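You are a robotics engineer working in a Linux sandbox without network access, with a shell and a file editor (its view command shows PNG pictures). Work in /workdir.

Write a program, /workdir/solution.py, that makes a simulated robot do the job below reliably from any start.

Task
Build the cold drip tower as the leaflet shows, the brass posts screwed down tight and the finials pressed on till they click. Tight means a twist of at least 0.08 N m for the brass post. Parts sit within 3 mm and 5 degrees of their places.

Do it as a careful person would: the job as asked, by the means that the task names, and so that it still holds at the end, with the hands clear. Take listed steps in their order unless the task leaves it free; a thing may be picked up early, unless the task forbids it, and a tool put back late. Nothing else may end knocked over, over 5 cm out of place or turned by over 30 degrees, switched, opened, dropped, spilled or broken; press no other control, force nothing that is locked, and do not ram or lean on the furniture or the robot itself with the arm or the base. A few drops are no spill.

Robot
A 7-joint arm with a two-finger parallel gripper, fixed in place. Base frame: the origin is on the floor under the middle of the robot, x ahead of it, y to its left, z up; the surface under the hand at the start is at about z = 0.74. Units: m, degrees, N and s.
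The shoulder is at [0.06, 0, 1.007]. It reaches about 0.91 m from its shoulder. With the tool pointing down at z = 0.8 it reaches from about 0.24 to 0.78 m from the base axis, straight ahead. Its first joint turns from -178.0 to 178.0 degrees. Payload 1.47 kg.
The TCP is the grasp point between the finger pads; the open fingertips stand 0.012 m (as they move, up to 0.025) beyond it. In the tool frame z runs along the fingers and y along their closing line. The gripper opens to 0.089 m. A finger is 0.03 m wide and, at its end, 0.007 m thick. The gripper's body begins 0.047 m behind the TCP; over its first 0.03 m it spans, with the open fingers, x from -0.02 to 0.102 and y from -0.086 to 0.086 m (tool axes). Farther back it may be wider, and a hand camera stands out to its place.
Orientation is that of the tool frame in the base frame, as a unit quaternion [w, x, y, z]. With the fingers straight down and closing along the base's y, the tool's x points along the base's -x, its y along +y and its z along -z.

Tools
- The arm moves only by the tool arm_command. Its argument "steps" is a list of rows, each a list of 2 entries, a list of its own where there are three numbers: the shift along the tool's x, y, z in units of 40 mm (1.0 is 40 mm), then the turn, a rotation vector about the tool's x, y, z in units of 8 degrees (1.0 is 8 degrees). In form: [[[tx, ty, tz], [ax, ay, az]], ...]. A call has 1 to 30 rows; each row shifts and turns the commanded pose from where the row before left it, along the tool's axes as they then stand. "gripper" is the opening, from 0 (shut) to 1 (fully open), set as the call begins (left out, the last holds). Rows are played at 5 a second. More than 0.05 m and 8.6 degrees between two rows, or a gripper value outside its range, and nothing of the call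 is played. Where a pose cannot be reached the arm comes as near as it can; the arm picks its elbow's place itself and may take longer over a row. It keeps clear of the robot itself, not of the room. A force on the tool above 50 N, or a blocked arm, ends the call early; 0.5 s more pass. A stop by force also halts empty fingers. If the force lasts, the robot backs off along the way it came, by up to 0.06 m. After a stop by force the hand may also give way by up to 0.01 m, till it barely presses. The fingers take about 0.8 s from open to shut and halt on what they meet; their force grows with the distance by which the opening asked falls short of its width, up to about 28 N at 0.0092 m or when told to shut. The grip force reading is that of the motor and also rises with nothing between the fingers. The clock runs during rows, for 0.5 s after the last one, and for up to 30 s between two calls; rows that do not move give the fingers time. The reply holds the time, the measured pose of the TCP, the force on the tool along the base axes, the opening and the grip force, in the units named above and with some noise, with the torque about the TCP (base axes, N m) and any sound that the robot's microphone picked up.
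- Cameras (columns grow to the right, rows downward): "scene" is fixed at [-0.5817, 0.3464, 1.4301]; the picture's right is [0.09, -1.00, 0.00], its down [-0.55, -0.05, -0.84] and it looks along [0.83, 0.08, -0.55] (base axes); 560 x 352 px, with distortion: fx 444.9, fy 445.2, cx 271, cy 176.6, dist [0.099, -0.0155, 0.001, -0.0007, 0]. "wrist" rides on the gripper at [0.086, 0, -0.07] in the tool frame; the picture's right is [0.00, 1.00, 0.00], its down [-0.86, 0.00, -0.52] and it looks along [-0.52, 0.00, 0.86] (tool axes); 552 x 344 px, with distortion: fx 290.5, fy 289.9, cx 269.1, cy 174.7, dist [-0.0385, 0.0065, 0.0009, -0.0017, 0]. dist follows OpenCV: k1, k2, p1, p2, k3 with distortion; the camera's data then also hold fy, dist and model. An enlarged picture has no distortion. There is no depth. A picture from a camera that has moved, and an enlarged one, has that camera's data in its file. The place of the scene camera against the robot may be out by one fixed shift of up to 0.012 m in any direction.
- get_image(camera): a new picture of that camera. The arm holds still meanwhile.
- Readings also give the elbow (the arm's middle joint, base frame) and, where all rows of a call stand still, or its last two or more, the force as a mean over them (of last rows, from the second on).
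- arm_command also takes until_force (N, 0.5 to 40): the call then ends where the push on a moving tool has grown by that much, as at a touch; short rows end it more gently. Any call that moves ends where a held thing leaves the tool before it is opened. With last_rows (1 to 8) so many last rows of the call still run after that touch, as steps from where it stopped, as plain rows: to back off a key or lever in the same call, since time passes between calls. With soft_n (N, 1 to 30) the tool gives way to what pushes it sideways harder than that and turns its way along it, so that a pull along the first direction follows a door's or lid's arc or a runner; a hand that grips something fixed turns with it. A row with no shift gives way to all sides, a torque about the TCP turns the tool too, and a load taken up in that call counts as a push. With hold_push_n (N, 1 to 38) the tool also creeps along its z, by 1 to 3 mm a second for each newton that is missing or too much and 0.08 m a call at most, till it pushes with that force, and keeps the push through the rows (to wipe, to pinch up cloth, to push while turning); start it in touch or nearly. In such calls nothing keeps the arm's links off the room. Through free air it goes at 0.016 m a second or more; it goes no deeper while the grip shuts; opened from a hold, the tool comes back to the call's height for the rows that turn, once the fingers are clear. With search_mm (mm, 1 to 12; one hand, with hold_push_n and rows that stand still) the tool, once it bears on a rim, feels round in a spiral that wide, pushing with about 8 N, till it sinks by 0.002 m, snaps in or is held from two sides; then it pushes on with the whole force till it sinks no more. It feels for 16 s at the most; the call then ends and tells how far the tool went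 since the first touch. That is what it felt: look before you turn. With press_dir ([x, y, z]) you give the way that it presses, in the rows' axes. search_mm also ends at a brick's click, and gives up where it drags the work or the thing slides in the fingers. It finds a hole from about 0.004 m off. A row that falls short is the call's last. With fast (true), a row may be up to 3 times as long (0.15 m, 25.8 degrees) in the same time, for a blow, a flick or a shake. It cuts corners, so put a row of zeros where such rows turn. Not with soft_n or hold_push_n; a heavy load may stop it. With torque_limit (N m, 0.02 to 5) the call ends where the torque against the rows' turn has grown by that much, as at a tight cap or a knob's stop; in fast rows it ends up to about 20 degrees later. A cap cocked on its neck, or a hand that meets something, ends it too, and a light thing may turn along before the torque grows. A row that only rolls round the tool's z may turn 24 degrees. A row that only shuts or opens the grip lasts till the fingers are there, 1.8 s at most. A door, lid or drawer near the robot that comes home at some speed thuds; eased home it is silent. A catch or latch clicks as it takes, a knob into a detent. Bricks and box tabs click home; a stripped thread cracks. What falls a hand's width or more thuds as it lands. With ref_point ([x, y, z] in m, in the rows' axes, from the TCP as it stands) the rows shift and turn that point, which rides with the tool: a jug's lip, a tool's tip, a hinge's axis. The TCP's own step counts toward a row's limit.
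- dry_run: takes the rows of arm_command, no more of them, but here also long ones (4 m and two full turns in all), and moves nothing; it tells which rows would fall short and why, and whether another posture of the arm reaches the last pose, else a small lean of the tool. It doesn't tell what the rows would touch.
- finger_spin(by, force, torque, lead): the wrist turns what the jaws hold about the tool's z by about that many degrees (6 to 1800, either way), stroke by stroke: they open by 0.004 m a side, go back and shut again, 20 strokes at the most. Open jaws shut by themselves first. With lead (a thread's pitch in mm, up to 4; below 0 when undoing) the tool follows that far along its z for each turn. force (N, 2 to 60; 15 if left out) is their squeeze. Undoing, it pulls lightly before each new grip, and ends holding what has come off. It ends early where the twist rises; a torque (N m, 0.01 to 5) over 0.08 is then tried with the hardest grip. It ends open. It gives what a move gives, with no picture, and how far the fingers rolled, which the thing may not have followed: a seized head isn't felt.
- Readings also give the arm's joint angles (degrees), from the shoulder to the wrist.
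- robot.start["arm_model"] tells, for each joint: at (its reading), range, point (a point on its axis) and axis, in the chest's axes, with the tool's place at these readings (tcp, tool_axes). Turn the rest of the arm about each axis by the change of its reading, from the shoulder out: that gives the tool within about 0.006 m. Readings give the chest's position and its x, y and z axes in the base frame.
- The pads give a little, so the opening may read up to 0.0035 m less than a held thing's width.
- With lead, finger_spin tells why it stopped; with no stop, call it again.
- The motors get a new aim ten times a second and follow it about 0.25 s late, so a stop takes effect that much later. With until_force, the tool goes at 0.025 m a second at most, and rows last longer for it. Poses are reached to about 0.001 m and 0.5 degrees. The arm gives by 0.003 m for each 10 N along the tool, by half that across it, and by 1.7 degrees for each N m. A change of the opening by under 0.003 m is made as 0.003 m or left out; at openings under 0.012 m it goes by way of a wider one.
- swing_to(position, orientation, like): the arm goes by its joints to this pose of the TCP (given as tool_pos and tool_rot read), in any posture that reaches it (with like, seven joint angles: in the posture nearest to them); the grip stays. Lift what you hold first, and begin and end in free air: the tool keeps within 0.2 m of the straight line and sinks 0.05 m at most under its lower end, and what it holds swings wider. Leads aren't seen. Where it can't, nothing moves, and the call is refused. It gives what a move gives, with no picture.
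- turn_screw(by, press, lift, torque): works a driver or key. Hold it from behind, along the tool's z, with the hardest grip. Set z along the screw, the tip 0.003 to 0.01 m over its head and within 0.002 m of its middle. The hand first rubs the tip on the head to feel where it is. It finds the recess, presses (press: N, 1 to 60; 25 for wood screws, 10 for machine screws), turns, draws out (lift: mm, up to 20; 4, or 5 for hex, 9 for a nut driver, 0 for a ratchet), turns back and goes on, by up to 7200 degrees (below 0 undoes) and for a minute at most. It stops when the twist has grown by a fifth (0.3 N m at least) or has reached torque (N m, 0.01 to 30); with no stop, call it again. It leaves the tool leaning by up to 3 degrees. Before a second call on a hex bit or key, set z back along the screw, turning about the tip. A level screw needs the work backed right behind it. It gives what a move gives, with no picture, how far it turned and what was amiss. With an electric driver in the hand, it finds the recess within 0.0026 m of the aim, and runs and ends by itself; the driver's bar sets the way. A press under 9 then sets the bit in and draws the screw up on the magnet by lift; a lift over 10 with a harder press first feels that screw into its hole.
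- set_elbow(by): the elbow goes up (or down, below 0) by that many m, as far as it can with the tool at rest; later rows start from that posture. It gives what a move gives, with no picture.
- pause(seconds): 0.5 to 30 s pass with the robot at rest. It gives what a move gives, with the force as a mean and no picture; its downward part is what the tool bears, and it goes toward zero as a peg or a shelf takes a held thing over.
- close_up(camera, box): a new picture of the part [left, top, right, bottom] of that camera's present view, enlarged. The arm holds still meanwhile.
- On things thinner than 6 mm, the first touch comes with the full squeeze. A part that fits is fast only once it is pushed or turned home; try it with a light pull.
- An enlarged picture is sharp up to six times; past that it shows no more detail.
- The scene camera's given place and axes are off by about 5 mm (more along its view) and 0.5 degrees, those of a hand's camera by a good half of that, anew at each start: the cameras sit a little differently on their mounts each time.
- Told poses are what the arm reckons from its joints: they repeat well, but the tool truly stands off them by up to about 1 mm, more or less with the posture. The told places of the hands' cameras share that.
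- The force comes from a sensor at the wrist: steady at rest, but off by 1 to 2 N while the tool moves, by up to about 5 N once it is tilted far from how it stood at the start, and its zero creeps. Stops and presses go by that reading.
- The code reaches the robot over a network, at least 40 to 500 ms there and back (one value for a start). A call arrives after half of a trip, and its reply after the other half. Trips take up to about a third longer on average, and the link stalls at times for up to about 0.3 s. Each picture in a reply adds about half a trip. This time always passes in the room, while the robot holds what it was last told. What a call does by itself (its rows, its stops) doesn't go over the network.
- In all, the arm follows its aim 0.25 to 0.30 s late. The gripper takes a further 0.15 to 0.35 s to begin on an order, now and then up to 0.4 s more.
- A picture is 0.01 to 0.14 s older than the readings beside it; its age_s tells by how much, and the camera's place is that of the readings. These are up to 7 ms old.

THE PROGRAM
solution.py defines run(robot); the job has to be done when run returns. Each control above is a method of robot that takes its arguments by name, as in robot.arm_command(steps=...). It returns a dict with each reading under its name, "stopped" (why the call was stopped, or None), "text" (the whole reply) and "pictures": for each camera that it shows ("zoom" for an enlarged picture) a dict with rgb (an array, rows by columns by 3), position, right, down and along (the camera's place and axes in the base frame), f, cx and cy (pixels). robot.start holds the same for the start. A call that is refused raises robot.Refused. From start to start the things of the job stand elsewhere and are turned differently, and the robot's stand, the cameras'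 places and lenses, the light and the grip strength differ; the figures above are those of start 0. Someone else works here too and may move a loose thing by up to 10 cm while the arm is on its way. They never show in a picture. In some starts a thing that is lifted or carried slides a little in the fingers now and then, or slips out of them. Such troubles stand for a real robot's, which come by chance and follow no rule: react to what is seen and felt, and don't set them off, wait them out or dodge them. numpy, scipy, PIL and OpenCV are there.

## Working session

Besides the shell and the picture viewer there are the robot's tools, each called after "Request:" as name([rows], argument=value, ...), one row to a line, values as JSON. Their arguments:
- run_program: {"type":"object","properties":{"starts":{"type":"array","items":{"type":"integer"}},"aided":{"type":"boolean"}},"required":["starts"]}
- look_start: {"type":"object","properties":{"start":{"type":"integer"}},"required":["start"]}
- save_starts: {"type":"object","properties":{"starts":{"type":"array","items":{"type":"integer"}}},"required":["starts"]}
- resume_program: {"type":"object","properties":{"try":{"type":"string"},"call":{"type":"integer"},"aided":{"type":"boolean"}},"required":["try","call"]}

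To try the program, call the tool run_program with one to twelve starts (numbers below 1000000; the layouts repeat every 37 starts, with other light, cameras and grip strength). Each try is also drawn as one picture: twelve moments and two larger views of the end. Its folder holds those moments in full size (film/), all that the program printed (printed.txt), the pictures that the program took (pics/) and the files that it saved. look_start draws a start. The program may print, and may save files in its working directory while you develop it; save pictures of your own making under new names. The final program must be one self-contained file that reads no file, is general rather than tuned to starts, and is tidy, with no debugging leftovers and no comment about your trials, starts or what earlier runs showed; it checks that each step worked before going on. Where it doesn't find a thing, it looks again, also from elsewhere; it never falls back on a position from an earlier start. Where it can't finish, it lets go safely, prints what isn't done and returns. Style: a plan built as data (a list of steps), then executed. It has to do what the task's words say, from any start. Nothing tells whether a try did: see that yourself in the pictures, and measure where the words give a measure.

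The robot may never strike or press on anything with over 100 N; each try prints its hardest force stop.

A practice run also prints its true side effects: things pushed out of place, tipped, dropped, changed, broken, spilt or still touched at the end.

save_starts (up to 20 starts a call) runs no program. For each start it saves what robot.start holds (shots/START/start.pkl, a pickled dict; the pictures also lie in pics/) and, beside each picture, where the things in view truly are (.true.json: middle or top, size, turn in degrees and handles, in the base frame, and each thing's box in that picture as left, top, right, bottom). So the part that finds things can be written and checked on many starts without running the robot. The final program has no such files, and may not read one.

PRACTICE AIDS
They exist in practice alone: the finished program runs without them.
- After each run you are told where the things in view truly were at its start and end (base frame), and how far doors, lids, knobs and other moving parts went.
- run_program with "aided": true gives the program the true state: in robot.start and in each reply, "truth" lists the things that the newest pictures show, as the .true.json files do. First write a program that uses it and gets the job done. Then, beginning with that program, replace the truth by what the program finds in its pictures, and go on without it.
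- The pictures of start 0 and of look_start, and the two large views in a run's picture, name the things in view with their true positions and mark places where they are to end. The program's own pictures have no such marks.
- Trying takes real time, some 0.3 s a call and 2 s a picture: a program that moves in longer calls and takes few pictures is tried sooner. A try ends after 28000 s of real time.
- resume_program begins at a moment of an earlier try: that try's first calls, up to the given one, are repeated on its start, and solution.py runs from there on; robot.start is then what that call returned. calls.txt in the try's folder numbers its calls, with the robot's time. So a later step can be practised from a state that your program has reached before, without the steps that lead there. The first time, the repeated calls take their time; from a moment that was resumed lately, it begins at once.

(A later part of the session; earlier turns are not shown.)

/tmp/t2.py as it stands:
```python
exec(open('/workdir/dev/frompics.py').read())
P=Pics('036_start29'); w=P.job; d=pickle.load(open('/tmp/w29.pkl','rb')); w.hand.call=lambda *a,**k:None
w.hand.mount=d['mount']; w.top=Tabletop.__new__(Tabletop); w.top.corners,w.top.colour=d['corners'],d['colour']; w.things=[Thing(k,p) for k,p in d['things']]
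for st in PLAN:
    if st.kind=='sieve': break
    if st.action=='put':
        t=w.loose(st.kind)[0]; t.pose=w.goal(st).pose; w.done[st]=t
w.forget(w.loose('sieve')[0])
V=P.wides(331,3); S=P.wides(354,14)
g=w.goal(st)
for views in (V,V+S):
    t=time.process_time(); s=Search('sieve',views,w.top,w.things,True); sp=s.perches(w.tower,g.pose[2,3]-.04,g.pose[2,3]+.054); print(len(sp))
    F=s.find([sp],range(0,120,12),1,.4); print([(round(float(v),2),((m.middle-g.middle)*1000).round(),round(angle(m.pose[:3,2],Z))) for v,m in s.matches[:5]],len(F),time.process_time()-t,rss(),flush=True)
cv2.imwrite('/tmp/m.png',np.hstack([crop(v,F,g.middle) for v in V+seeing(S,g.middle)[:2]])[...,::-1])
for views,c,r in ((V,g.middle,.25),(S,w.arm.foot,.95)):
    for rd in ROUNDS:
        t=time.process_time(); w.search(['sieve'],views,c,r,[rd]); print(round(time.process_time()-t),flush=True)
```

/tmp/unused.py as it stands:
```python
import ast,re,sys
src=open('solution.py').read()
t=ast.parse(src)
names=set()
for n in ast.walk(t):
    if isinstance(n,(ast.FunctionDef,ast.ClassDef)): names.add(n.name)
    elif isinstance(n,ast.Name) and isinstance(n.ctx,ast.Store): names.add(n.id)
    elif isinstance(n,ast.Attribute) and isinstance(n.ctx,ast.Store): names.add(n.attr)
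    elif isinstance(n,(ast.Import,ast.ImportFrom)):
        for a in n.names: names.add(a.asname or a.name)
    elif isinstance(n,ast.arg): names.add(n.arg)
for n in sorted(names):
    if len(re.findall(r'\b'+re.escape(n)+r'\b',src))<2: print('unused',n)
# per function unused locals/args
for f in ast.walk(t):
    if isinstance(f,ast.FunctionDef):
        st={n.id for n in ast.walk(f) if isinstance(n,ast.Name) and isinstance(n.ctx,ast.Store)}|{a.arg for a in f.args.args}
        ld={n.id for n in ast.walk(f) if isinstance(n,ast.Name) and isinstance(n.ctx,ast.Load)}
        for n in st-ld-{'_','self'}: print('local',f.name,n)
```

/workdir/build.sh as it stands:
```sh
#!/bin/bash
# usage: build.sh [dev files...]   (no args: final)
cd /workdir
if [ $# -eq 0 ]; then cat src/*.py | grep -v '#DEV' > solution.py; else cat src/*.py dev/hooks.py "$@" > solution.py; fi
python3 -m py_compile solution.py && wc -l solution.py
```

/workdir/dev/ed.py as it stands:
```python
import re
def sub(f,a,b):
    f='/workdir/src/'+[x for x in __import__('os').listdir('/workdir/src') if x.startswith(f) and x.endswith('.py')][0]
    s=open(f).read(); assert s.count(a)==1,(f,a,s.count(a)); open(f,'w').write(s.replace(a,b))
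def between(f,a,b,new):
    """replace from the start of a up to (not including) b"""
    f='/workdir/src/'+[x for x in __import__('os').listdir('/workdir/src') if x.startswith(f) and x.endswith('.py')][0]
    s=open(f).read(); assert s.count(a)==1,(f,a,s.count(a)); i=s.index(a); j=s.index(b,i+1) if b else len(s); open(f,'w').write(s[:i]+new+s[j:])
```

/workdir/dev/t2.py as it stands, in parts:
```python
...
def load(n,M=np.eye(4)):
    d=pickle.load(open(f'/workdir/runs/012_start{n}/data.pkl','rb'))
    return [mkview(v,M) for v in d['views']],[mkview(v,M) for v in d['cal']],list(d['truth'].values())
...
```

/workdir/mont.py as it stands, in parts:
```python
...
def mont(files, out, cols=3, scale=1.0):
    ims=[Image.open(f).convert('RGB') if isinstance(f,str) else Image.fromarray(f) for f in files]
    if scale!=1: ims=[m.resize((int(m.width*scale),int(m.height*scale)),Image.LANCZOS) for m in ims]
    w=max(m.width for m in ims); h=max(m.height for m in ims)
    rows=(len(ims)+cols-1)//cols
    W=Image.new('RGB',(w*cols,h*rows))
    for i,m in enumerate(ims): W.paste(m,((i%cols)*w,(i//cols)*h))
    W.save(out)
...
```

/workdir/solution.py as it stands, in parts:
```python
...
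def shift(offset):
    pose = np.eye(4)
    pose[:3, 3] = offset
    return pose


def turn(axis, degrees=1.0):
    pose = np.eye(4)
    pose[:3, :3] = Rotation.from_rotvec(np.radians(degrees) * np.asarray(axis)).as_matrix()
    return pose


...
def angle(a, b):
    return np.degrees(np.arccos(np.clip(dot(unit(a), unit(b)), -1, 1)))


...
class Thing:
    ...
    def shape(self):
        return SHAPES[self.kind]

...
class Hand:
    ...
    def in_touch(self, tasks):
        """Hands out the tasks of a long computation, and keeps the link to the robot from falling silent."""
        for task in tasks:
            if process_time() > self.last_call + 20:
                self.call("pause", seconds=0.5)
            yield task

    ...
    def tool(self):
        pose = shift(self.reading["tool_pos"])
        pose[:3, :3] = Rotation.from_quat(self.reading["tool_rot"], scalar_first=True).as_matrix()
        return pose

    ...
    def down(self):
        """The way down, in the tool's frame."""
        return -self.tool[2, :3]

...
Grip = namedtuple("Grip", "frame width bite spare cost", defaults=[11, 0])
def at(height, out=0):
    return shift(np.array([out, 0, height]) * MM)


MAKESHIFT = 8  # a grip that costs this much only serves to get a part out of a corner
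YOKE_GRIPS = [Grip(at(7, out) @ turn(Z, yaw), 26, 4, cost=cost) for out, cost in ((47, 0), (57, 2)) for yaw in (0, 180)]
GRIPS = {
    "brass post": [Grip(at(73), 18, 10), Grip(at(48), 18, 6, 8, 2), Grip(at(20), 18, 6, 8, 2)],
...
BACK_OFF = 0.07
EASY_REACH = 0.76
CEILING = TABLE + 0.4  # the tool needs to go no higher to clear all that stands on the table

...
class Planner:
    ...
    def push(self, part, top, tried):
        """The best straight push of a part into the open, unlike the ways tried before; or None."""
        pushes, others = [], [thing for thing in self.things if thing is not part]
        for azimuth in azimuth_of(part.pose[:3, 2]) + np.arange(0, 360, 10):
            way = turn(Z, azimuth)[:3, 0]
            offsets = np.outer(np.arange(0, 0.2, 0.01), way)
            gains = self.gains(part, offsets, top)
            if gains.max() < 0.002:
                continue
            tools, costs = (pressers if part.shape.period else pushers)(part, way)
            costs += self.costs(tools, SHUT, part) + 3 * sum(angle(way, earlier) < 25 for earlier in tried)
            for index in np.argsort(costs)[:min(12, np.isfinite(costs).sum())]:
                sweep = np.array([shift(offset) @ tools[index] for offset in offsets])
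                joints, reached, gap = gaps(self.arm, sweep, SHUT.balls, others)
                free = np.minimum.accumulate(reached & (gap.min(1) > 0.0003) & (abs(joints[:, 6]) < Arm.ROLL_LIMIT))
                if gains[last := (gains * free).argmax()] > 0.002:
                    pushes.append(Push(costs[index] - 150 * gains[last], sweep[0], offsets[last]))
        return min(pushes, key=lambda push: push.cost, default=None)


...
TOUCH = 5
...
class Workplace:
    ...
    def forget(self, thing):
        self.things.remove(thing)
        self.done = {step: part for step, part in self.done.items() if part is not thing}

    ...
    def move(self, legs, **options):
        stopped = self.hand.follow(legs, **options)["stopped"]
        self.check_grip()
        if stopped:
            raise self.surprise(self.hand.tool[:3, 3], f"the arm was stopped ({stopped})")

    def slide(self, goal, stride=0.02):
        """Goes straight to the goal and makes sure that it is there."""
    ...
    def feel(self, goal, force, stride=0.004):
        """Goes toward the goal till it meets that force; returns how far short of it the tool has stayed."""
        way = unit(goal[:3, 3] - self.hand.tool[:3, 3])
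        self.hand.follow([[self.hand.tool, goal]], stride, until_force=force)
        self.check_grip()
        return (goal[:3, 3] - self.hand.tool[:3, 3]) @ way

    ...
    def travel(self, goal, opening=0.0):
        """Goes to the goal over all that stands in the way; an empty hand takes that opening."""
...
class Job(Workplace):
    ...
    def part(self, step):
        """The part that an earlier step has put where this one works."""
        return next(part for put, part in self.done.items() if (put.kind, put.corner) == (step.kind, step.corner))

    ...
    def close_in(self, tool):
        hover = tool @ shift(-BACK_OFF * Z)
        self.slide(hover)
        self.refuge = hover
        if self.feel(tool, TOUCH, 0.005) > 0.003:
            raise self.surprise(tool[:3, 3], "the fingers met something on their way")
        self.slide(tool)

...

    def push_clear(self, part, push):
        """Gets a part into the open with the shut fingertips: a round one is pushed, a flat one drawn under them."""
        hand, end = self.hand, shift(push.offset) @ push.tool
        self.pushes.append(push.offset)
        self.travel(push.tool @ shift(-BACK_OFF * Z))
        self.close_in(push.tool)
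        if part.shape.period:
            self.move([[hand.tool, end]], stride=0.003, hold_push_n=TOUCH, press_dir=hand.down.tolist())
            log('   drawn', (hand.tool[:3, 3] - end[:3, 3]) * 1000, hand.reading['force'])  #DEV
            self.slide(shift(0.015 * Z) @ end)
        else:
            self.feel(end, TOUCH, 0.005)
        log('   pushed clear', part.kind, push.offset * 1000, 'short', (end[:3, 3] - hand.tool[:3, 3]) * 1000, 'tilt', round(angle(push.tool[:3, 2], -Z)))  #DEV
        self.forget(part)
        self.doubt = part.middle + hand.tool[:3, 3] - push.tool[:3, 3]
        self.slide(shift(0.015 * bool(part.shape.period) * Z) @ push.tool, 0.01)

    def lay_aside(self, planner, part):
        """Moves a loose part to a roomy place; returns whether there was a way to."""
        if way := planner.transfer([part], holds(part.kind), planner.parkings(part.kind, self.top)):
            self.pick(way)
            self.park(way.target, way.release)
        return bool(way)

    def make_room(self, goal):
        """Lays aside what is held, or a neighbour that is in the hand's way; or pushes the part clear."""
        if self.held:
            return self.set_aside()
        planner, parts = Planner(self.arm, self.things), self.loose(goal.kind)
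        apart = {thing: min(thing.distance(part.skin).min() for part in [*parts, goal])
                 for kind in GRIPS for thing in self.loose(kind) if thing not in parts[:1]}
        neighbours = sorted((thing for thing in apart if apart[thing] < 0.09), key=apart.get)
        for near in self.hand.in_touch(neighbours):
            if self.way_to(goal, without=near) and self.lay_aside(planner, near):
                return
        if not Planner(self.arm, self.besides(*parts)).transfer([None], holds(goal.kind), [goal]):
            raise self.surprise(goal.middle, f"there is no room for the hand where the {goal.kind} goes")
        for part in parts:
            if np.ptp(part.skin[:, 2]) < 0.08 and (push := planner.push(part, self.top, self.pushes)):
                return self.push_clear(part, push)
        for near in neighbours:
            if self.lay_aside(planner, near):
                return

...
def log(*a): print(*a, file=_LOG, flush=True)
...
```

```bash
cd /workdir; cat runs/047_start106/log.txt | cut -c1-170 | head -20; python3 - <<'E'
import glob,pickle,numpy as np
for p in sorted(glob.glob('/workdir/runs/047_start106/again*')):
    d=pickle.load(open(p,'rb')); print(p[-8:],[(q[:3,3],round(np.degrees(np.arctan2(q[1,0],q[0,0])))%120) for k,q in d['things'] if k=='maple yoke'])
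E
sed -n 410,430p runs/047_start106/calls.txt
```

```text
STEP put the maple yoke t 886.8 real 595 calls 387
   confirm maple yoke -0.06 [ 0.12  0.7  -0.  ]
 search maple yoke 0.7 0 0 [0.88, 0.88, 0.88]
   drawn [-0.12 -0.86 -1.38] [0.1, 0.2, 5.7]
   pushed clear maple yoke [-84.55 123.9    0.  ] short [ -0.68   0.36 -15.22] tilt 45
TROUBLE there was no room to take the maple yoke to its place
STEP put the maple yoke t 959.3 real 663 calls 426
 search maple yoke 0.7 0 0 [0.92, 0.92, 0.92]
  way 3.16 to goal tilts [20, 20] 0.026000000000000002
   confirm maple yoke 0.89 [-0.27 -0.11  0.  ]
      truth-est v/001_pick_mapleyoke [13.87 -7.66 -0.  ] tilt 0 0.0
   gripped 0.026 0.026000000000000002 [0.3, 0.3, 3.2]
   carry 5 20.47
   in hand 0.87 [ 0.01  0.01 -0.02] [0.1 0.  0.1]
      truth-est v/002_hand_mapleyoke [-6.22 15.48 -1.62] tilt 1 0.4
   seat [0.91 0.89 0.89] [0.29 0.11 0.  ]
   touch 1.8 [-0.63 -0.77  1.8 ] [0.3, 0.0, -0.1] stopped in row 13: the force on the tool changed by as much as was asked; the commanded pose now lies on the row's line,
   pushed 1.7 [-0.23 -0.37  1.7 ] [0.6, -0.3, 0.0] stopped in row 5: the force on the tool changed by as much as was asked; the commanded pose now lies on the row's line,
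   pushed 1.6 [ 0.67 -1.07  1.6 ] [-1.7, 0.4, 16.0] None
   centred [ 0.27 -0.67  1.6 ] [-1.8, -0.7, 16.5]
n415.pkl [(array([ 0.76584194, -0.55072026,  0.74      ]), 88)]
n452.pkl [(array([ 0.68935852, -0.43122944,  0.74      ]), 91)]
410 916.3 s arm_command
411 916.4 s close_up
412 916.5 s close_up
413 916.5 s close_up
414 916.6 s close_up
415 916.7 s close_up
416 931.2 s arm_command
417 932.1 s set_elbow
418 934.1 s arm_command
419 935.3 s arm_command
420 939.3 s arm_command
421 945.9 s arm_command
422 951.3 s arm_command
423 952.7 s arm_command
424 953.9 s arm_command
425 958.1 s arm_command
426 959.3 s arm_command
427 961.7 s arm_command
428 963.2 s set_elbow
429 968.3 s arm_command
430 969.4 s set_elbow
```

```bash
cd /workdir && cat > /tmp/e.py <<'E'
exec(open('/workdir/dev/ed.py').read())
between('g','''    def push_clear(''','''    def lay_aside''','''    def push_clear(self, part, push):
        """Gets a part into the open with the shut fingertips: a round one is pushed, a yoke is drawn under them."""
        hand, start, end = self.hand, push.tool, shift(push.offset) @ push.tool
        self.pushes.append(push.offset)
        self.travel(start @ shift(-BACK_OFF * Z))
        self.close_in(start)
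        if part.shape.period:
            self.move([[hand.tool, end]], stride=0.003, hold_push_n=TOUCH, press_dir=hand.down.tolist())
            log('   drawn', (hand.tool[:3, 3] - end[:3, 3]) * 1000, hand.reading['force'])  #DEV
            start, end = shift(0.015 * Z) @ [start, end]
            self.slide(end)
        else:
            self.feel(end, TOUCH, 0.005)
        log('   pushed clear', part.kind, push.offset * 1000, 'short', (end[:3, 3] - hand.tool[:3, 3]) * 1000, 'tilt', round(angle(push.tool[:3, 2], -Z)))  #DEV
        self.forget(part)
        self.doubt = part.middle + hand.tool[:3, 3] - start[:3, 3]
        self.slide(start, 0.01)

''')
sub('g','''        for part in parts:
            if np.ptp''','''        for part in self.hand.in_touch(parts):
            if np.ptp''')
sub('e','''YOKE_GRIPS = [Grip(at(7, out) @ turn(Z, yaw), 26, 4, cost=cost) for out, cost in ((47, 0), (57, 2)) for yaw in (0, 180)]''',
'''YOKE_GRIPS = [Grip(at(7, out) @ turn(Z, yaw), 26, 4, cost=cost)
              for out, cost in ((47, 0), (57, 2)) for yaw in (0, 180)]''')
sub('e','''EASY_REACH = 0.76
''','''EASY_REACH = 0.76  # farther from the robot's foot, few holds are left
''')
sub('e','''"""The best straight push of a part into the open, unlike''','''"""The best straight push of a part into the open and into reach, unlike''')
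E
python3 /tmp/e.py; ./build.sh; awk 'length>120' solution.py; ls runs/041_start29/pics | wc -l; ls runs/041_start29/pics | tail -150 | tr '\n' ' '; cat dev/frompics.py; cat mont.py
```

```text
2025 solution.py
504
562_zoom.json 562_zoom.png 563_zoom.json 563_zoom.png 566_zoom.json 566_zoom.png 573_zoom.json 573_zoom.png 585_zoom.json 585_zoom.png 586_zoom.json 586_zoom.png 591_zoom.json 591_zoom.png 603_zoom.json 603_zoom.png 607_zoom.json 607_zoom.png 621_zoom.json 621_zoom.png 622_zoom.json 622_zoom.png 623_zoom.json 623_zoom.png 624_zoom.json 624_zoom.png 625_zoom.json 625_zoom.png 628_zoom.json 628_zoom.png 629_zoom.json 629_zoom.png 630_zoom.json 630_zoom.png 631_zoom.json 631_zoom.png 632_zoom.json 632_zoom.png 635_zoom.json 635_zoom.png 636_zoom.json 636_zoom.png 637_zoom.json 637_zoom.png 638_zoom.json 638_zoom.png 639_zoom.json 639_zoom.png 643_zoom.json 643_zoom.png 654_zoom.json 654_zoom.png 662_zoom.json 662_zoom.png 671_zoom.json 671_zoom.png 672_zoom.json 672_zoom.png 674_zoom.json 674_zoom.png 675_zoom.json 675_zoom.png 683_zoom.json 683_zoom.png 684_zoom.json 684_zoom.png 686_zoom.json 686_zoom.png 687_zoom.json 687_zoom.png 691_zoom.json 691_zoom.png 699_zoom.json 699_zoom.png 714_zoom.json 714_zoom.png 715_zoom.json 715_zoom.png 716_zoom.json 716_zoom.png 717_zoom.json 717_zoom.png 718_zoom.json 718_zoom.png 722_zoom.json 722_zoom.png 723_zoom.json 723_zoom.png 724_zoom.json 724_zoom.png 725_zoom.json 725_zoom.png 726_zoom.json 726_zoom.png 729_zoom.json 729_zoom.png 730_zoom.json 730_zoom.png 731_zoom.json 731_zoom.png 732_zoom.json 732_zoom.png 733_zoom.json 733_zoom.png 737_zoom.json 737_zoom.png 739_zoom.json 739_zoom.png 748_zoom.json 748_zoom.png 756_zoom.json 756_zoom.png 765_zoom.json 765_zoom.png 766_zoom.json 766_zoom.png 771_zoom.json 771_zoom.png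 780_zoom.json 780_zoom.png 785_zoom.json 785_zoom.png 793_zoom.json 793_zoom.png 794_zoom.json 794_zoom.png 801_zoom.json 801_zoom.png 806_zoom.json 806_zoom.png 814_zoom.json 814_zoom.png 815_zoom.json 815_zoom.png 820_zoom.json 820_zoom.png 824_zoom.json 824_zoom.png 833_zoom.json 833_zoom.png 834_zoom.json 834_zoom.png 840_zoom.json 840_zoom.png 844_zoom.json 844_zoom.png 847_zoom.json 847_zoom.png 851_zoom.json 851_zoom.png import sys; sys.argv=sys.argv[:1]
exec(open('/workdir/dev/t2.py').read())
import json,glob
class Pics:
    def __init__(s,run):
        s.dir=f'/workdir/runs/{run}/pics/'; s.job=Job(FakeRobot(0)); s.nums=sorted(int(os.path.basename(f).split('_')[0]) for f in glob.glob(s.dir+'*_zoom.png'))
    def pic(s,n):
        return dict(json.load(open(s.dir+f'{n:03d}_zoom.json')),rgb=cv2.imread(s.dir+f'{n:03d}_zoom.png')[...,::-1].copy())
    def view(s,n,opening=0,wide=False):
        p=s.pic(n)
        if wide: i=s.nums.index(n); p=stitched(p,[s.pic(k) for k in s.nums[i+1:i+5]])
        return View(p,camera_pose(p)@inverse(s.job.hand.camera),opening,s.job.hand.mount)
    def wides(s,first,count):
        i=s.nums.index(first); return [s.view(n,0,True) for n in s.nums[i:i+5*count:5]]
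    def begin(s):
        w=s.job; queue=[s.wides(s.nums[0],14),[s.view(n) for n in s.nums[70:77]]]
        w.views_from=lambda *a: queue.pop(0); w.hand.call=lambda *a,**k: None
        w.begin(); return w
import sys
from PIL import Image
def mont(files, out, cols=3, scale=1.0):
    ims=[Image.open(f).convert('RGB') if isinstance(f,str) else Image.fromarray(f) for f in files]
    if scale!=1: ims=[m.resize((int(m.width*scale),int(m.height*scale)),Image.LANCZOS) for m in ims]
    w=max(m.width for m in ims); h=max(m.height for m in ims)
    rows=(len(ims)+cols-1)//cols
    W=Image.new('RGB',(w*cols,h*rows))
    for i,m in enumerate(ims): W.paste(m,((i%cols)*w,(i//cols)*h))
    W.save(out)
if __name__=='__main__':
    mont(sys.argv[4:], sys.argv[1], int(sys.argv[2]), float(sys.argv[3]))
```

```bash
cd /workdir && python3 - <<'E'
import glob,os,cv2,numpy as np
from mont import mont
d='runs/041_start29/pics/'
n=sorted(int(os.path.basename(f).split('_')[0]) for f in glob.glob(d+'*_zoom.png'))
S=set(n)
def inwide(k): return any(all(j+i in S for i in range(5)) for j in range(k-4,k+1))
sel=[k for k in n if 465<k<700 and not inwide(k)]
print(sel)
ims=[]
for k in sel:
    m=cv2.imread(d+f'{k:03d}_zoom.png')[...,::-1].copy(); m=cv2.resize(m,(300,187)); cv2.putText(m,str(k),(3,15),0,0.5,(255,255,0),1); ims.append(m)
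mont(ims,'/tmp/m.png',6)
E
```

```text
[493, 502, 503, 510, 515, 527, 528, 535, 536, 544, 545, 546, 548, 549, 566, 573, 585, 586, 591, 603, 607, 643, 654, 662, 671, 672, 674, 675, 683, 684, 686, 687, 691, 699]
```

View /tmp/m.png

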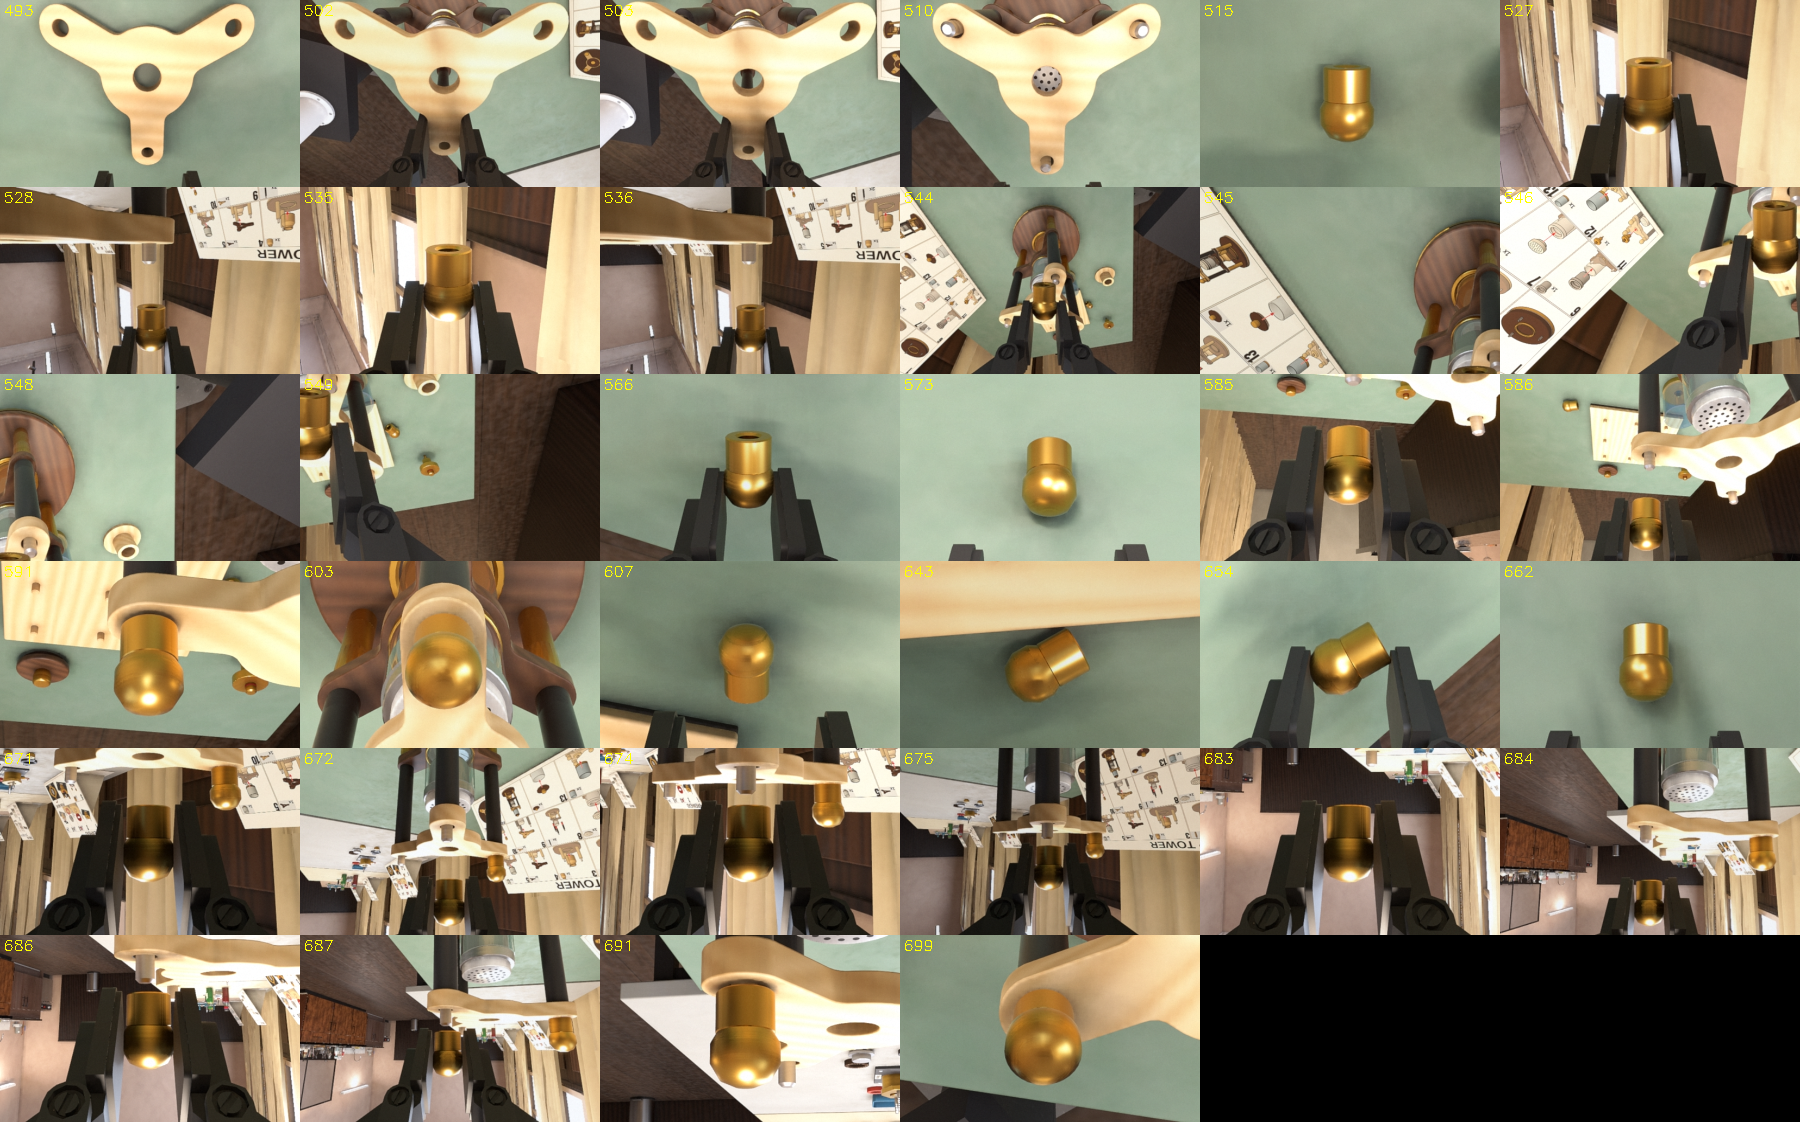

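```bash
cd /workdir && ./build.sh && python3 /tmp/unused.py && cp solution.py /tmp/final_v2.py && cp -r src /tmp/src_bak12
```

```text
2025 solution.py
unused __call__
```

Request:
run_program(starts=[143,168,158,136,138,128])

```text
start 143: the program ran to its end; ended at 1370 s after 548 calls; force stops 0; side effects: none; picture: runs/048_start143/film.png
truly, at the start (base frame, m): black post middle [0.681, 0.278, 0.816], turned -93.0 degrees; black post middle [0.677, 0.208, 0.816], turned -93.0 degrees; black post middle [0.673, 0.138, 0.816], turned -93.0 degrees; walnut yoke middle [0.625, -0.316, 0.746], turned -87.0 degrees; maple yoke middle [0.738, -0.492, 0.746], turned -119.0 degrees; amber flask middle [0.389, -0.048, 0.776], turned -4.0 degrees; brew cylinder middle [0.508, -0.298, 0.774], turned 143.0 degrees; steel sieve middle [0.427, -0.463, 0.761], turned 168.0 degrees; china spreader middle [0.406, -0.28, 0.748], turned -77.0 degrees; drip valve middle [0.436, -0.213, 0.764], turned 90.0 degrees; water cylinder middle [0.458, 0.427, 0.774], turned -58.0 degrees; walnut lid middle [0.454, 0.212, 0.754], turned 31.0 degrees; brass post middle [0.616, 0.282, 0.807], turned -93.0 degrees; brass finial middle [0.75, 0.079, 0.75], turned -136.0 degrees; brass post middle [0.612, 0.212, 0.807], turned -93.0 degrees; brass finial middle [0.709, 0.37, 0.75], turned 121.0 degrees
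truly, at the end (base frame, m): black post middle [0.623, -0.09, 0.928], turned -97.0 degrees; black post middle [0.529, -0.144, 0.928], turned -134.0 degrees; black post middle [0.529, -0.036, 0.928], turned -103.0 degrees; walnut yoke middle [0.575, -0.09, 0.858], turned -90.0 degrees; maple yoke middle [0.553, -0.077, 0.975], turned 30.0 degrees; amber flask middle [0.56, -0.089, 0.8], turned 1.0 degrees; brew cylinder middle [0.56, -0.09, 0.884], turned 160.0 degrees; steel sieve middle [0.559, -0.09, 0.906], turned -147.0 degrees; china spreader middle [0.558, -0.09, 0.928], turned -26.0 degrees; drip valve middle [0.56, -0.09, 0.976], turned 101.0 degrees; water cylinder middle [0.56, -0.09, 1.024], turned -122.0 degrees; walnut lid middle [0.56, -0.09, 1.066], turned -9.0 degrees; brass post middle [0.529, -0.144, 0.82], turned -134.0 degrees; brass finial middle [0.529, -0.036, 0.996], turned 55.0 degrees; brass post middle [0.529, -0.036, 0.82], turned -111.0 degrees; brass finial middle [0.623, -0.09, 0.996], turned -85.0 degrees
The tower is built.

start 168: the program ran to its end; ended at 1556 s after 555 calls; force stops 0; side effects: none; picture: runs/048_start168/film.png
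truly, at the start (base frame, m): black post middle [0.22, 0.643, 0.816], turned -37.0 degrees; black post middle [0.276, 0.601, 0.816], turned -37.0 degrees; black post middle [0.332, 0.559, 0.816], turned -37.0 degrees; walnut yoke middle [0.6, 0.19, 0.746], turned -34.0 degrees; maple yoke middle [0.857, 0.192, 0.746], turned 10.0 degrees; amber flask middle [0.71, 0.025, 0.776], turned 131.0 degrees; brew cylinder middle [0.544, 0.046, 0.774], turned 105.0 degrees; steel sieve middle [0.582, -0.114, 0.761], turned -46.0 degrees; china spreader middle [0.706, -0.142, 0.748], turned -134.0 degrees; drip valve middle [0.312, 0.377, 0.764], turned -69.0 degrees; water cylinder middle [0.475, 0.118, 0.774], turned -149.0 degrees; walnut lid middle [0.276, 0.215, 0.754], turned 156.0 degrees; brass post middle [0.181, 0.591, 0.807], turned -37.0 degrees; brass finial middle [0.048, 0.389, 0.75], turned 179.0 degrees; brass post middle [0.237, 0.549, 0.807], turned -37.0 degrees; brass finial middle [0.377, 0.53, 0.75], turned -94.0 degrees
truly, at the end (base frame, m): black post middle [0.441, 0.238, 0.928], turned -78.0 degrees; black post middle [0.468, 0.341, 0.928], turned -73.0 degrees; black post middle [0.365, 0.314, 0.928], turned -56.0 degrees; walnut yoke middle [0.435, 0.309, 0.858], turned -45.0 degrees; maple yoke middle [0.41, 0.301, 0.975], turned 75.0 degrees; amber flask middle [0.424, 0.296, 0.8], turned 171.0 degrees; brew cylinder middle [0.424, 0.297, 0.884], turned 143.0 degrees; steel sieve middle [0.424, 0.297, 0.906], turned 3.0 degrees; china spreader middle [0.425, 0.297, 0.928], turned -89.0 degrees; drip valve middle [0.424, 0.298, 0.976], turned -65.0 degrees; water cylinder middle [0.424, 0.298, 1.024], turned -126.0 degrees; walnut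 lid middle [0.425, 0.298, 1.066], turned 162.0 degrees; brass post middle [0.468, 0.341, 0.82], turned -76.0 degrees; brass finial middle [0.441, 0.238, 0.996], turned -61.0 degrees; brass post middle [0.364, 0.313, 0.82], turned -58.0 degrees; brass finial middle [0.365, 0.314, 0.996], turned -120.0 degrees
The tower is built.

start 158: the program ran to its end; ended at 1789 s after 764 calls; force stops 0; side effects: none; picture: runs/048_start158/film.png
truly, at the start (base frame, m): black post middle [0.248, 0.608, 0.816], turned -45.0 degrees; black post middle [0.298, 0.558, 0.816], turned -45.0 degrees; black post middle [0.347, 0.508, 0.816], turned -45.0 degrees; walnut yoke middle [0.596, 0.135, 0.746], turned -35.0 degrees; maple yoke middle [0.864, 0.135, 0.746], turned -146.0 degrees; amber flask middle [0.777, -0.027, 0.776], turned -142.0 degrees; brew cylinder middle [0.661, -0.005, 0.774], turned 66.0 degrees; steel sieve middle [0.646, -0.135, 0.761], turned 81.0 degrees; china spreader middle [0.419, 0.083, 0.748], turned -81.0 degrees; drip valve middle [0.538, 0.394, 0.764], turned -111.0 degrees; water cylinder middle [0.181, 0.361, 0.774], turned -99.0 degrees; walnut lid middle [0.074, 0.458, 0.754], turned -116.0 degrees; brass post middle [0.202, 0.562, 0.807], turned -45.0 degrees; brass finial middle [0.335, 0.64, 0.75], turned 64.0 degrees; brass post middle [0.252, 0.512, 0.807], turned -45.0 degrees; brass finial middle [0.305, 0.685, 0.75], turned -119.0 degrees
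truly, at the end (base frame, m): black post middle [0.476, 0.202, 0.928], turned -90.0 degrees; black post middle [0.4, 0.278, 0.928], turned -80.0 degrees; black post middle [0.504, 0.306, 0.928], turned -68.0 degrees; walnut yoke middle [0.471, 0.272, 0.858], turned -45.0 degrees; maple yoke middle [0.464, 0.246, 0.975], turned -165.0 degrees; amber flask middle [0.46, 0.262, 0.8], turned 126.0 degrees; brew cylinder middle [0.46, 0.261, 0.884], turned 97.0 degrees; steel sieve middle [0.46, 0.261, 0.906], turned 148.0 degrees; china spreader middle [0.46, 0.26, 0.928], turned -56.0 degrees; drip valve middle [0.461, 0.262, 0.976], turned 171.0 degrees; water cylinder middle [0.46, 0.262, 1.024], turned -132.0 degrees; walnut lid middle [0.46, 0.262, 1.066], turned -172.0 degrees; brass post middle [0.476, 0.202, 0.82], turned -93.0 degrees; brass finial middle [0.504, 0.306, 0.996], turned 140.0 degrees; brass post middle [0.4, 0.278, 0.82], turned -82.0 degrees; brass finial middle [0.4, 0.278, 0.996], turned 149.0 degrees
Trying to put the sieve: the sieve slipped out of the fingers.
Trying to put the finial at corner 2: the finial slipped out of the fingers.
Trying to put the finial at corner 3: the fingers didn't close on the finial as meant.
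Trying to put the finial at corner 3: the fingers didn't close on the finial as meant.
Trying to put the valve: the valve needs another hold.
The tower is built.

start 136: the program ran to its end; ended at 1345 s after 573 calls; force stops 0; side effects: none; picture: runs/048_start136/film.png
truly, at the start (base frame, m): black post middle [0.205, 0.742, 0.816], turned -45.0 degrees; black post middle [0.255, 0.693, 0.816], turned -45.0 degrees; black post middle [0.304, 0.643, 0.816], turned -45.0 degrees; walnut yoke middle [0.642, 0.363, 0.746], turned 43.0 degrees; maple yoke middle [0.666, 0.043, 0.746], turned -76.0 degrees; amber flask middle [0.479, 0.239, 0.776], turned 101.0 degrees; brew cylinder middle [0.337, 0.228, 0.774], turned 147.0 degrees; steel sieve middle [0.573, 0.166, 0.761], turned 142.0 degrees; china spreader middle [0.439, 0.144, 0.748], turned -157.0 degrees; drip valve middle [0.12, 0.476, 0.764], turned 116.0 degrees; water cylinder middle [0.078, 0.796, 0.774], turned -75.0 degrees; walnut lid middle [0.064, 0.543, 0.754], turned -127.0 degrees; brass post middle [0.159, 0.696, 0.807], turned -45.0 degrees; brass finial middle [0.303, 0.575, 0.75], turned 126.0 degrees; brass post middle [0.209, 0.647, 0.807], turned -45.0 degrees; brass finial middle [0.272, 0.297, 0.75], turned -140.0 degrees
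truly, at the end (base frame, m): black post middle [0.406, 0.343, 0.928], turned 0.0 degrees; black post middle [0.329, 0.419, 0.928], turned 179.0 degrees; black post middle [0.433, 0.447, 0.928], turned -87.0 degrees; walnut yoke middle [0.4, 0.415, 0.858], turned -45.0 degrees; maple yoke middle [0.4, 0.415, 0.975], turned -45.0 degrees; amber flask middle [0.389, 0.403, 0.8], turned 114.0 degrees; brew cylinder middle [0.389, 0.404, 0.884], turned 174.0 degrees; steel sieve middle [0.39, 0.404, 0.906], turned 178.0 degrees; china spreader middle [0.389, 0.403, 0.928], turned -123.0 degrees; drip valve middle [0.39, 0.404, 0.976], turned 100.0 degrees; water cylinder middle [0.39, 0.403, 1.024], turned 18.0 degrees; walnut lid middle [0.389, 0.403, 1.066], turned 177.0 degrees; brass post middle [0.406, 0.343, 0.82], turned 47.0 degrees; brass finial middle [0.406, 0.343, 0.996], turned -40.0 degrees; brass post middle [0.329, 0.419, 0.82], turned -60.0 degrees; brass finial middle [0.433, 0.447, 0.996], turned -31.0 degrees
The tower is built.

start 138: the program ran to its end; ended at 1402 s after 625 calls; force stops 0; side effects: none; picture: runs/048_start138/film.png
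truly, at the start (base frame, m): black post middle [0.202, 0.677, 0.816], turned -44.0 degrees; black post middle [0.252, 0.628, 0.816], turned -44.0 degrees; black post middle [0.302, 0.579, 0.816], turned -44.0 degrees; walnut yoke middle [0.619, 0.304, 0.746], turned 55.0 degrees; maple yoke middle [0.777, 0.155, 0.746], turned 66.0 degrees; amber flask middle [0.512, 0.025, 0.776], turned 94.0 degrees; brew cylinder middle [0.51, 0.176, 0.774], turned -168.0 degrees; steel sieve middle [0.403, 0.101, 0.761], turned 80.0 degrees; china spreader middle [0.238, 0.276, 0.748], turned 25.0 degrees; drip valve middle [0.56, 0.417, 0.764], turned 168.0 degrees; water cylinder middle [0.036, 0.512, 0.774], turned -170.0 degrees; walnut lid middle [0.186, 0.806, 0.754], turned -118.0 degrees; brass post middle [0.156, 0.63, 0.807], turned -44.0 degrees; brass finial middle [0.007, 0.625, 0.75], turned 81.0 degrees; brass post middle [0.206, 0.581, 0.807], turned -44.0 degrees; brass finial middle [0.235, 0.397, 0.75], turned 163.0 degrees
truly, at the end (base frame, m): black post middle [0.433, 0.377, 0.928], turned -134.0 degrees; black post middle [0.405, 0.273, 0.928], turned -83.0 degrees; black post middle [0.33, 0.349, 0.928], turned -53.0 degrees; walnut yoke middle [0.374, 0.336, 0.858], turned 75.0 degrees; maple yoke middle [0.393, 0.317, 0.975], turned -165.0 degrees; amber flask middle [0.389, 0.332, 0.8], turned 137.0 degrees; brew cylinder middle [0.389, 0.333, 0.884], turned -143.0 degrees; steel sieve middle [0.39, 0.333, 0.906], turned 108.0 degrees; china spreader middle [0.39, 0.332, 0.928], turned 1.0 degrees; drip valve middle [0.389, 0.332, 0.976], turned -58.0 degrees; water cylinder middle [0.389, 0.332, 1.024], turned 140.0 degrees; walnut lid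 middle [0.388, 0.332, 1.066], turned 66.0 degrees; brass post middle [0.405, 0.273, 0.82], turned -85.0 degrees; brass finial middle [0.329, 0.349, 0.996], turned 141.0 degrees; brass post middle [0.433, 0.377, 0.82], turned -74.0 degrees; brass finial middle [0.433, 0.377, 0.996], turned 120.0 degrees
Trying to put the maple yoke: the fingers met something on their way.
Trying to put the valve: the valve needs another hold.
The tower is built.

start 128: the program ran to its end; ended at 3187 s after 1385 calls; force stops 0; side effects: none; picture: runs/048_start128/film.png
truly, at the start (base frame, m): black post middle [0.275, 0.582, 0.816], turned -38.0 degrees; black post middle [0.33, 0.539, 0.816], turned -38.0 degrees; black post middle [0.385, 0.496, 0.816], turned -38.0 degrees; walnut yoke middle [0.679, 0.204, 0.746], turned -115.0 degrees; maple yoke middle [0.828, 0.069, 0.746], turned 31.0 degrees; amber flask middle [0.611, -0.004, 0.776], turned -173.0 degrees; brew cylinder middle [0.423, 0.074, 0.774], turned -79.0 degrees; steel sieve middle [0.606, -0.12, 0.761], turned 140.0 degrees; china spreader middle [0.45, -0.014, 0.748], turned -57.0 degrees; drip valve middle [0.314, 0.177, 0.764], turned 140.0 degrees; water cylinder middle [0.121, 0.365, 0.774], turned 67.0 degrees; walnut lid middle [0.103, 0.562, 0.754], turned -108.0 degrees; brass post middle [0.235, 0.531, 0.807], turned -38.0 degrees; brass finial middle [0.372, 0.61, 0.75], turned -58.0 degrees; brass post middle [0.29, 0.488, 0.807], turned -38.0 degrees; brass finial middle [0.277, 0.22, 0.75], turned -167.0 degrees
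truly, at the end (base frame, m): black post middle [0.503, 0.307, 0.928], turned -66.0 degrees; black post middle [0.54, 0.326, 0.801], turned -72.0 degrees; black post middle [0.4, 0.279, 0.928], turned -58.0 degrees; walnut yoke middle [0.47, 0.274, 0.858], turned -45.0 degrees; maple yoke middle [0.828, 0.069, 0.746], turned 31.0 degrees; amber flask middle [0.46, 0.262, 0.8], turned -129.0 degrees; brew cylinder middle [0.459, 0.263, 0.884], turned -52.0 degrees; steel sieve middle [0.459, 0.262, 0.906], turned -175.0 degrees; china spreader middle [0.458, 0.261, 0.928], turned -19.0 degrees; drip valve middle [0.314, 0.177, 0.764], turned 140.0 degrees; water cylinder middle [0.121, 0.365, 0.774], turned 67.0 degrees; walnut lid middle [0.103, 0.562, 0.754], turned -108.0 degrees; brass post middle [0.4, 0.279, 0.82], turned -93.0 degrees; brass finial middle [0.372, 0.61, 0.75], turned -58.0 degrees; brass post middle [0.503, 0.307, 0.82], turned 48.0 degrees; brass finial middle [0.277, 0.22, 0.75], turned -167.0 degrees
ck post, brass post.
Trying to put the brass post at corner 1: the brass post isn't seen in its place.
Trying to put the brass post at corner 1: the brass post isn't seen in its place.
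Trying to put the brass post at corner 1: the brass post isn't seen in its place.
Trying to put the brass post at corner 2: the brass post slipped out of the fingers.
Trying to put the brass post at corner 3: something lies where the part was to rest.
Trying to put the brass post at corner 3: something lies where the part was to rest.
Trying to put the brass post at corner 3: something lies where the part was to rest.
Trying to put the brass post at corner 3: something lies where the part was to rest.
Trying to put the brass post at corner 3: something lies where the part was to rest.
Trying to put the brass post at corner 3: something lies where the part was to rest.
Trying to put the brass post at corner 3: something lies where the part was to rest.
Trying to put the brass post at corner 3: something lies where the part was to rest.
Trying to put the brass post at corner 3: something lies where the part was to rest.
Trying to put the black post at corner 1: the black post isn't seen in its place.
Trying to put the black post at corner 1: the black post didn't go home.
Trying to put the black post at corner 3: the black post isn't seen where it was.
Trying to put the black post at corner 3: the black post isn't seen where it was.
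Trying to put the black post at corner 3: there was no room to take the black post to its place.
Trying to put the black post at corner 3: there was no room to take the black post to its place.
Trying to put the black post at corner 3: there was no room to take the black post to its place.
Trying to put the black post at corner 3: there was no room to take the black post to its place.
Trying to put the black post at corner 3: there was no room to take the black post to its place.
Trying to put the black post at corner 3: there was no room to take the black post to its place.
Trying to put the black post at corner 3: there was no room to take the black post to its place.
Trying to put the black post at corner 3: there was no room to take the black post to its place.
Not done: put the black post at corner 3; put the maple yoke; put the finial at corner 1; press the finial at corner 1; put the finial at corner 2; press the finial at corner 2; put the finial at corner 3; press the finial at corner 3; put the valve; put the water cylinder; put the lid.
```

```bash
cd /workdir; head -5 runs/048_start128/printed.txt; sed -n 140,290p src/c_search.py
```

```text
Looking again for: rack, black post, brass post.
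Trying to put the brass post at corner 1: the brass post isn't seen in its place.
Trying to put the brass post at corner 1: the brass post isn't seen in its place.
Trying to put the brass post at corner 1: the brass post isn't seen in its place.
Trying to put the brass post at corner 2: the brass post slipped out of the fingers.

    def __init__(self, views):
        samples = colour(np.vstack([view.rgb[view.open][::200] for view in views]))
        self.colour = np.median(samples[samples[:, 0] > np.percentile(samples[:, 0], 80)], axis=0)
        for _ in range(3):
            self.colour = np.median(samples[self.green(samples)], axis=0)
        spots = grid((-0.4, -1), (1.1, 1), 0.01)
        mask = np.uint8(self.bare(spots, views)).reshape(150, 200)
        _, labels, stats, _ = cv2.connectedComponentsWithStats(cv2.morphologyEx(mask, cv2.MORPH_OPEN, np.ones((3, 3))))
        top = labels.ravel() == 1 + stats[1:, cv2.CC_STAT_AREA].argmax()
        self.corners = cv2.boxPoints(cv2.minAreaRect(np.float32(spots[top, :2])))

    def green(self, colours):
        return norm((colours - self.colour) / [0.09, 0.22, 2]) < 1

    def bare(self, spots, views):
        """Whether most of the views that show each spot see the top there."""
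        return 0 < sum(view.shows(spots) * (2 * self.green(colour(lookup(view.soft, view.project(spots) / 2))) - 1)
                       for view in views)

    def plain(self, view):
        """Which pixels of the halved picture show the top with no edge nearby."""
        edges = norm(np.float32(view.edge_field(2)[..., :2])) > 60
        return self.green(colour(view.soft)) & (cv2.dilate(np.uint8(edges), np.ones((21, 21))) == 0)

    def inset(self, spots):
        """How far the spots lie within the top's edge."""
        inward = unit(np.roll(self.corners, -1, axis=0) - self.corners)
        return np.min([(spots[..., :2] - corner) @ way for corner, way in zip(self.corners, inward)], axis=0)


class Search:
    """Looks through pictures for one kind of thing.

    A thing that has fallen over catches the light differently, so its colour is given some leeway.
    """

    def __init__(self, kind, views, top, known, fallen=False):
        self.kind, self.shape, self.top, self.known = kind, SHAPES[kind], top, known
        self.colours, self.full_share, self.rivals = [KINDS[kind][1:]], 1, 3
        if fallen:
            self.colours = [(usual, spread + 0.3) for usual, spread in FALLEN_COLOURS.get(kind, self.colours)]
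            self.full_share, self.rivals = 0.6, 6
        opaque = [thing for thing in known if not thing.shape.period and not thing.kind.endswith("cylinder")]
        self.views = views = [view.without(opaque) for view in views]
        self.slack = np.clip(min(self.shape.size / 25, self.shape.radius / 4), 0.002, 0.013)
        self.fewest = min(1.2, 0.6 * len(views))
        self.share = 0.38 / KINDS[kind].spread
        self.masks = {view: view.open[::2, ::2] * (2 * np.int8(self.coloured(view.soft) & ~top.plain(view)) - 1)
                      for view in views}

    def coloured(self, rgb):
        """Which pixels have the kind's colour; glaring ones have lost much of theirs, unless the kind is dark."""
        colours, glare = colour(rgb) - self.top.colour, np.interp(rgb.max(-1), (180, 250), (0, 1.3))
        return np.any([norm((colours - usual) / [0.13, 0.25, 0.7]) < spread + glare * (usual[2] > 0)
                       for usual, spread in self.colours], axis=0)

    def find(self, patches, tilts, count, least):
        """Up to `count` things that rest on spots of these patches, the best matches first."""
        leads, matches, found, near = self.ranked(patches, tilts), [], [], 0.6 * self.shape.radius + 0.005
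        while leads and len(matches) < 2 * self.rivals * (1 + count) + len(tilts):
            same = [thing for thing in leads if norm(thing.middle - leads[0].middle) < near]
            leads = [thing for thing in leads if norm(thing.middle - same[0].middle) >= near]
            if not any(overlap(same[0], other, 0.008) for other in self.known if other.kind not in SUPPORTS):
                matches += [(self.match(thing), thing) for thing in same[:self.rivals]]
        matches.sort(key=lambda match: -match[0])
        self.matches = matches  #DEV
        for value, thing in (match for match in matches if self.top.inset(match[1].middle) > 0):
            if value > least and len(found) < count and not any(overlap(thing, other) for other in self.known + found):
                realign(thing, self.views, self.known, np.clip(self.shape.size / 45, 0.002, 0.006))
                found.append(thing)
        return found

    def match(self, thing):
        """Fits a lead to the views; returns how well it then agrees."""
        if self.shape.period:
            home_in(thing, self.views, 2.2 * self.slack)
        return settle(thing, self.views, self.known, 3 if self.shape.period else 1.5 * self.slack / MM, self.fewest)

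    def perched(self, tower, heights, tilts):
        """The thing as it is caught on the tower, with its lowest point between two heights; or None."""
        middle, step, others = tower[0].middle[:2], 1.5 * self.slack, self.known + tower
        spots = grid(middle - 0.075, middle + 0.075, step, spaced(*heights, step))
        spots = spots[np.min([thing.distance(spots) for thing in tower], axis=0) < self.shape.radius]
        leads = (lead for lead in self.ranked([spots], tilts) if not any(overlap(lead, part, 0.006) for part in tower))
        values = {None: CLEAR}
        for thing in islice(leads, 40):
            fit([thing], self.views, ASKEW, others, reaches=np.geomspace(1.5 * self.slack / MM, 0.8, 8))
            if in_sight(thing, self.views, tower) > 1 and not any(overlap(thing, other, 0.003) for other in others):
                value = agreement(thing, self.views, others, fewest=self.fewest)[0]
                values[thing] = value - 0.0005 * angle(thing.pose[:3, 2], Z)
        self.matches = sorted(((v, t) for t, v in values.items() if t), key=lambda m: -m[0])  #DEV
        return max(values, key=values.get)

    def patches(self, centre, radius, rises=(0,)):
        """The places on the table, the rack and the base, in sets so small that a thing looks alike all over each."""
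        side = 40 * self.slack
        for middle in grid(centre[:2] - radius, centre[:2] + radius, side):
            spots = middle + grid([-side / 2] * 2, [side / 2] * 2, 1.5 * self.slack, 0)
            spots = spots[(norm(spots[:, :2] - centre[:2]) < radius) & (self.top.inset(spots) > -0.005)]
            for thing in self.known:
                if thing.kind in SUPPORTS:
                    beside = thing.distance(spots + 0.006 * Z)
                    raised = spots[beside < 0.012] * (X + Y) + (thing.pose[2, 3] + SUPPORTS[thing.kind]) * Z
                    spots = np.vstack([spots[beside > 0], raised])
                elif len(spots) and norm(thing.middle - middle) < thing.shape.size + side:
                    spots = spots[thing.distance(spots + 0.006 * Z) > 0.004]
            spots = np.vstack([spots + rise * Z for rise in rises])
            if len(spots):
                yield spots[spots[:, 2] > TABLE - 0.002]

    def shares(self, spots, probes, views):
        """For each spot: the share of the probes in sight that have the kind's colour."""
        found = np.array([lookup(self.masks[view], view.project_shifted(probes, spots) / 2) for view in views])
        return (found == 1).sum((0, 2)) / np.maximum((found != 0).sum((0, 2)), 0.6 * len(probes))

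    def alike(self, spots, probes, views):
        return spots[self.shares(spots, probes, views) > self.share]

    def ranked(self, patches, tilts):
        """Things that might rest on the patches at these tilts, the likeliest first."""
        leads = [lead for spots in patches for tilt in tilts for lead in self.leads(spots, tilt)]
        return [thing for _, thing in sorted(leads, key=lambda lead: -lead[0])]

    def leads(self, spots, tilt):
        """Pairs of rough agreement, in edges and in colour, and thing."""
        poses = self.shape.attitudes(tilt, np.degrees(4 * self.slack / self.shape.size))
        views = [view for view in self.views if view.shows(np.vstack([spots, spots + self.shape.height * Z])).any()]
        if views and len(poses) > 1 and not self.shape.period:
            spots = self.alike(spots, carry(poses[0], self.shape.height / 2 * Z + 0.004 * np.eye(3)), views)
        for pose in poses if views and len(spots) else ():
            core = carry(pose, self.shape.core)
            here = self.alike(spots[self.top.inset(spots[:, None] + core).min(1) > -0.03], core, views)
            if not len(here):
                continue
            middle = here.mean(0)
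            edges = agreement(Thing(self.kind, shift(middle) @ pose), views, (), here - middle, self.slack, self.fewest)
            here, edges = here[edges > 0.2], edges[edges > 0.2]
            values = edges + self.shares(here, carry(pose, self.shape.filling), views).clip(0, self.full_share)
            for _ in range(3):
                if values.any():
                    best = here[values.argmax()]
                    yield values.max(), Thing(self.kind, shift(best) @ pose)
                    values[norm(here - best) < 2 * self.shape.radius] = 0
```

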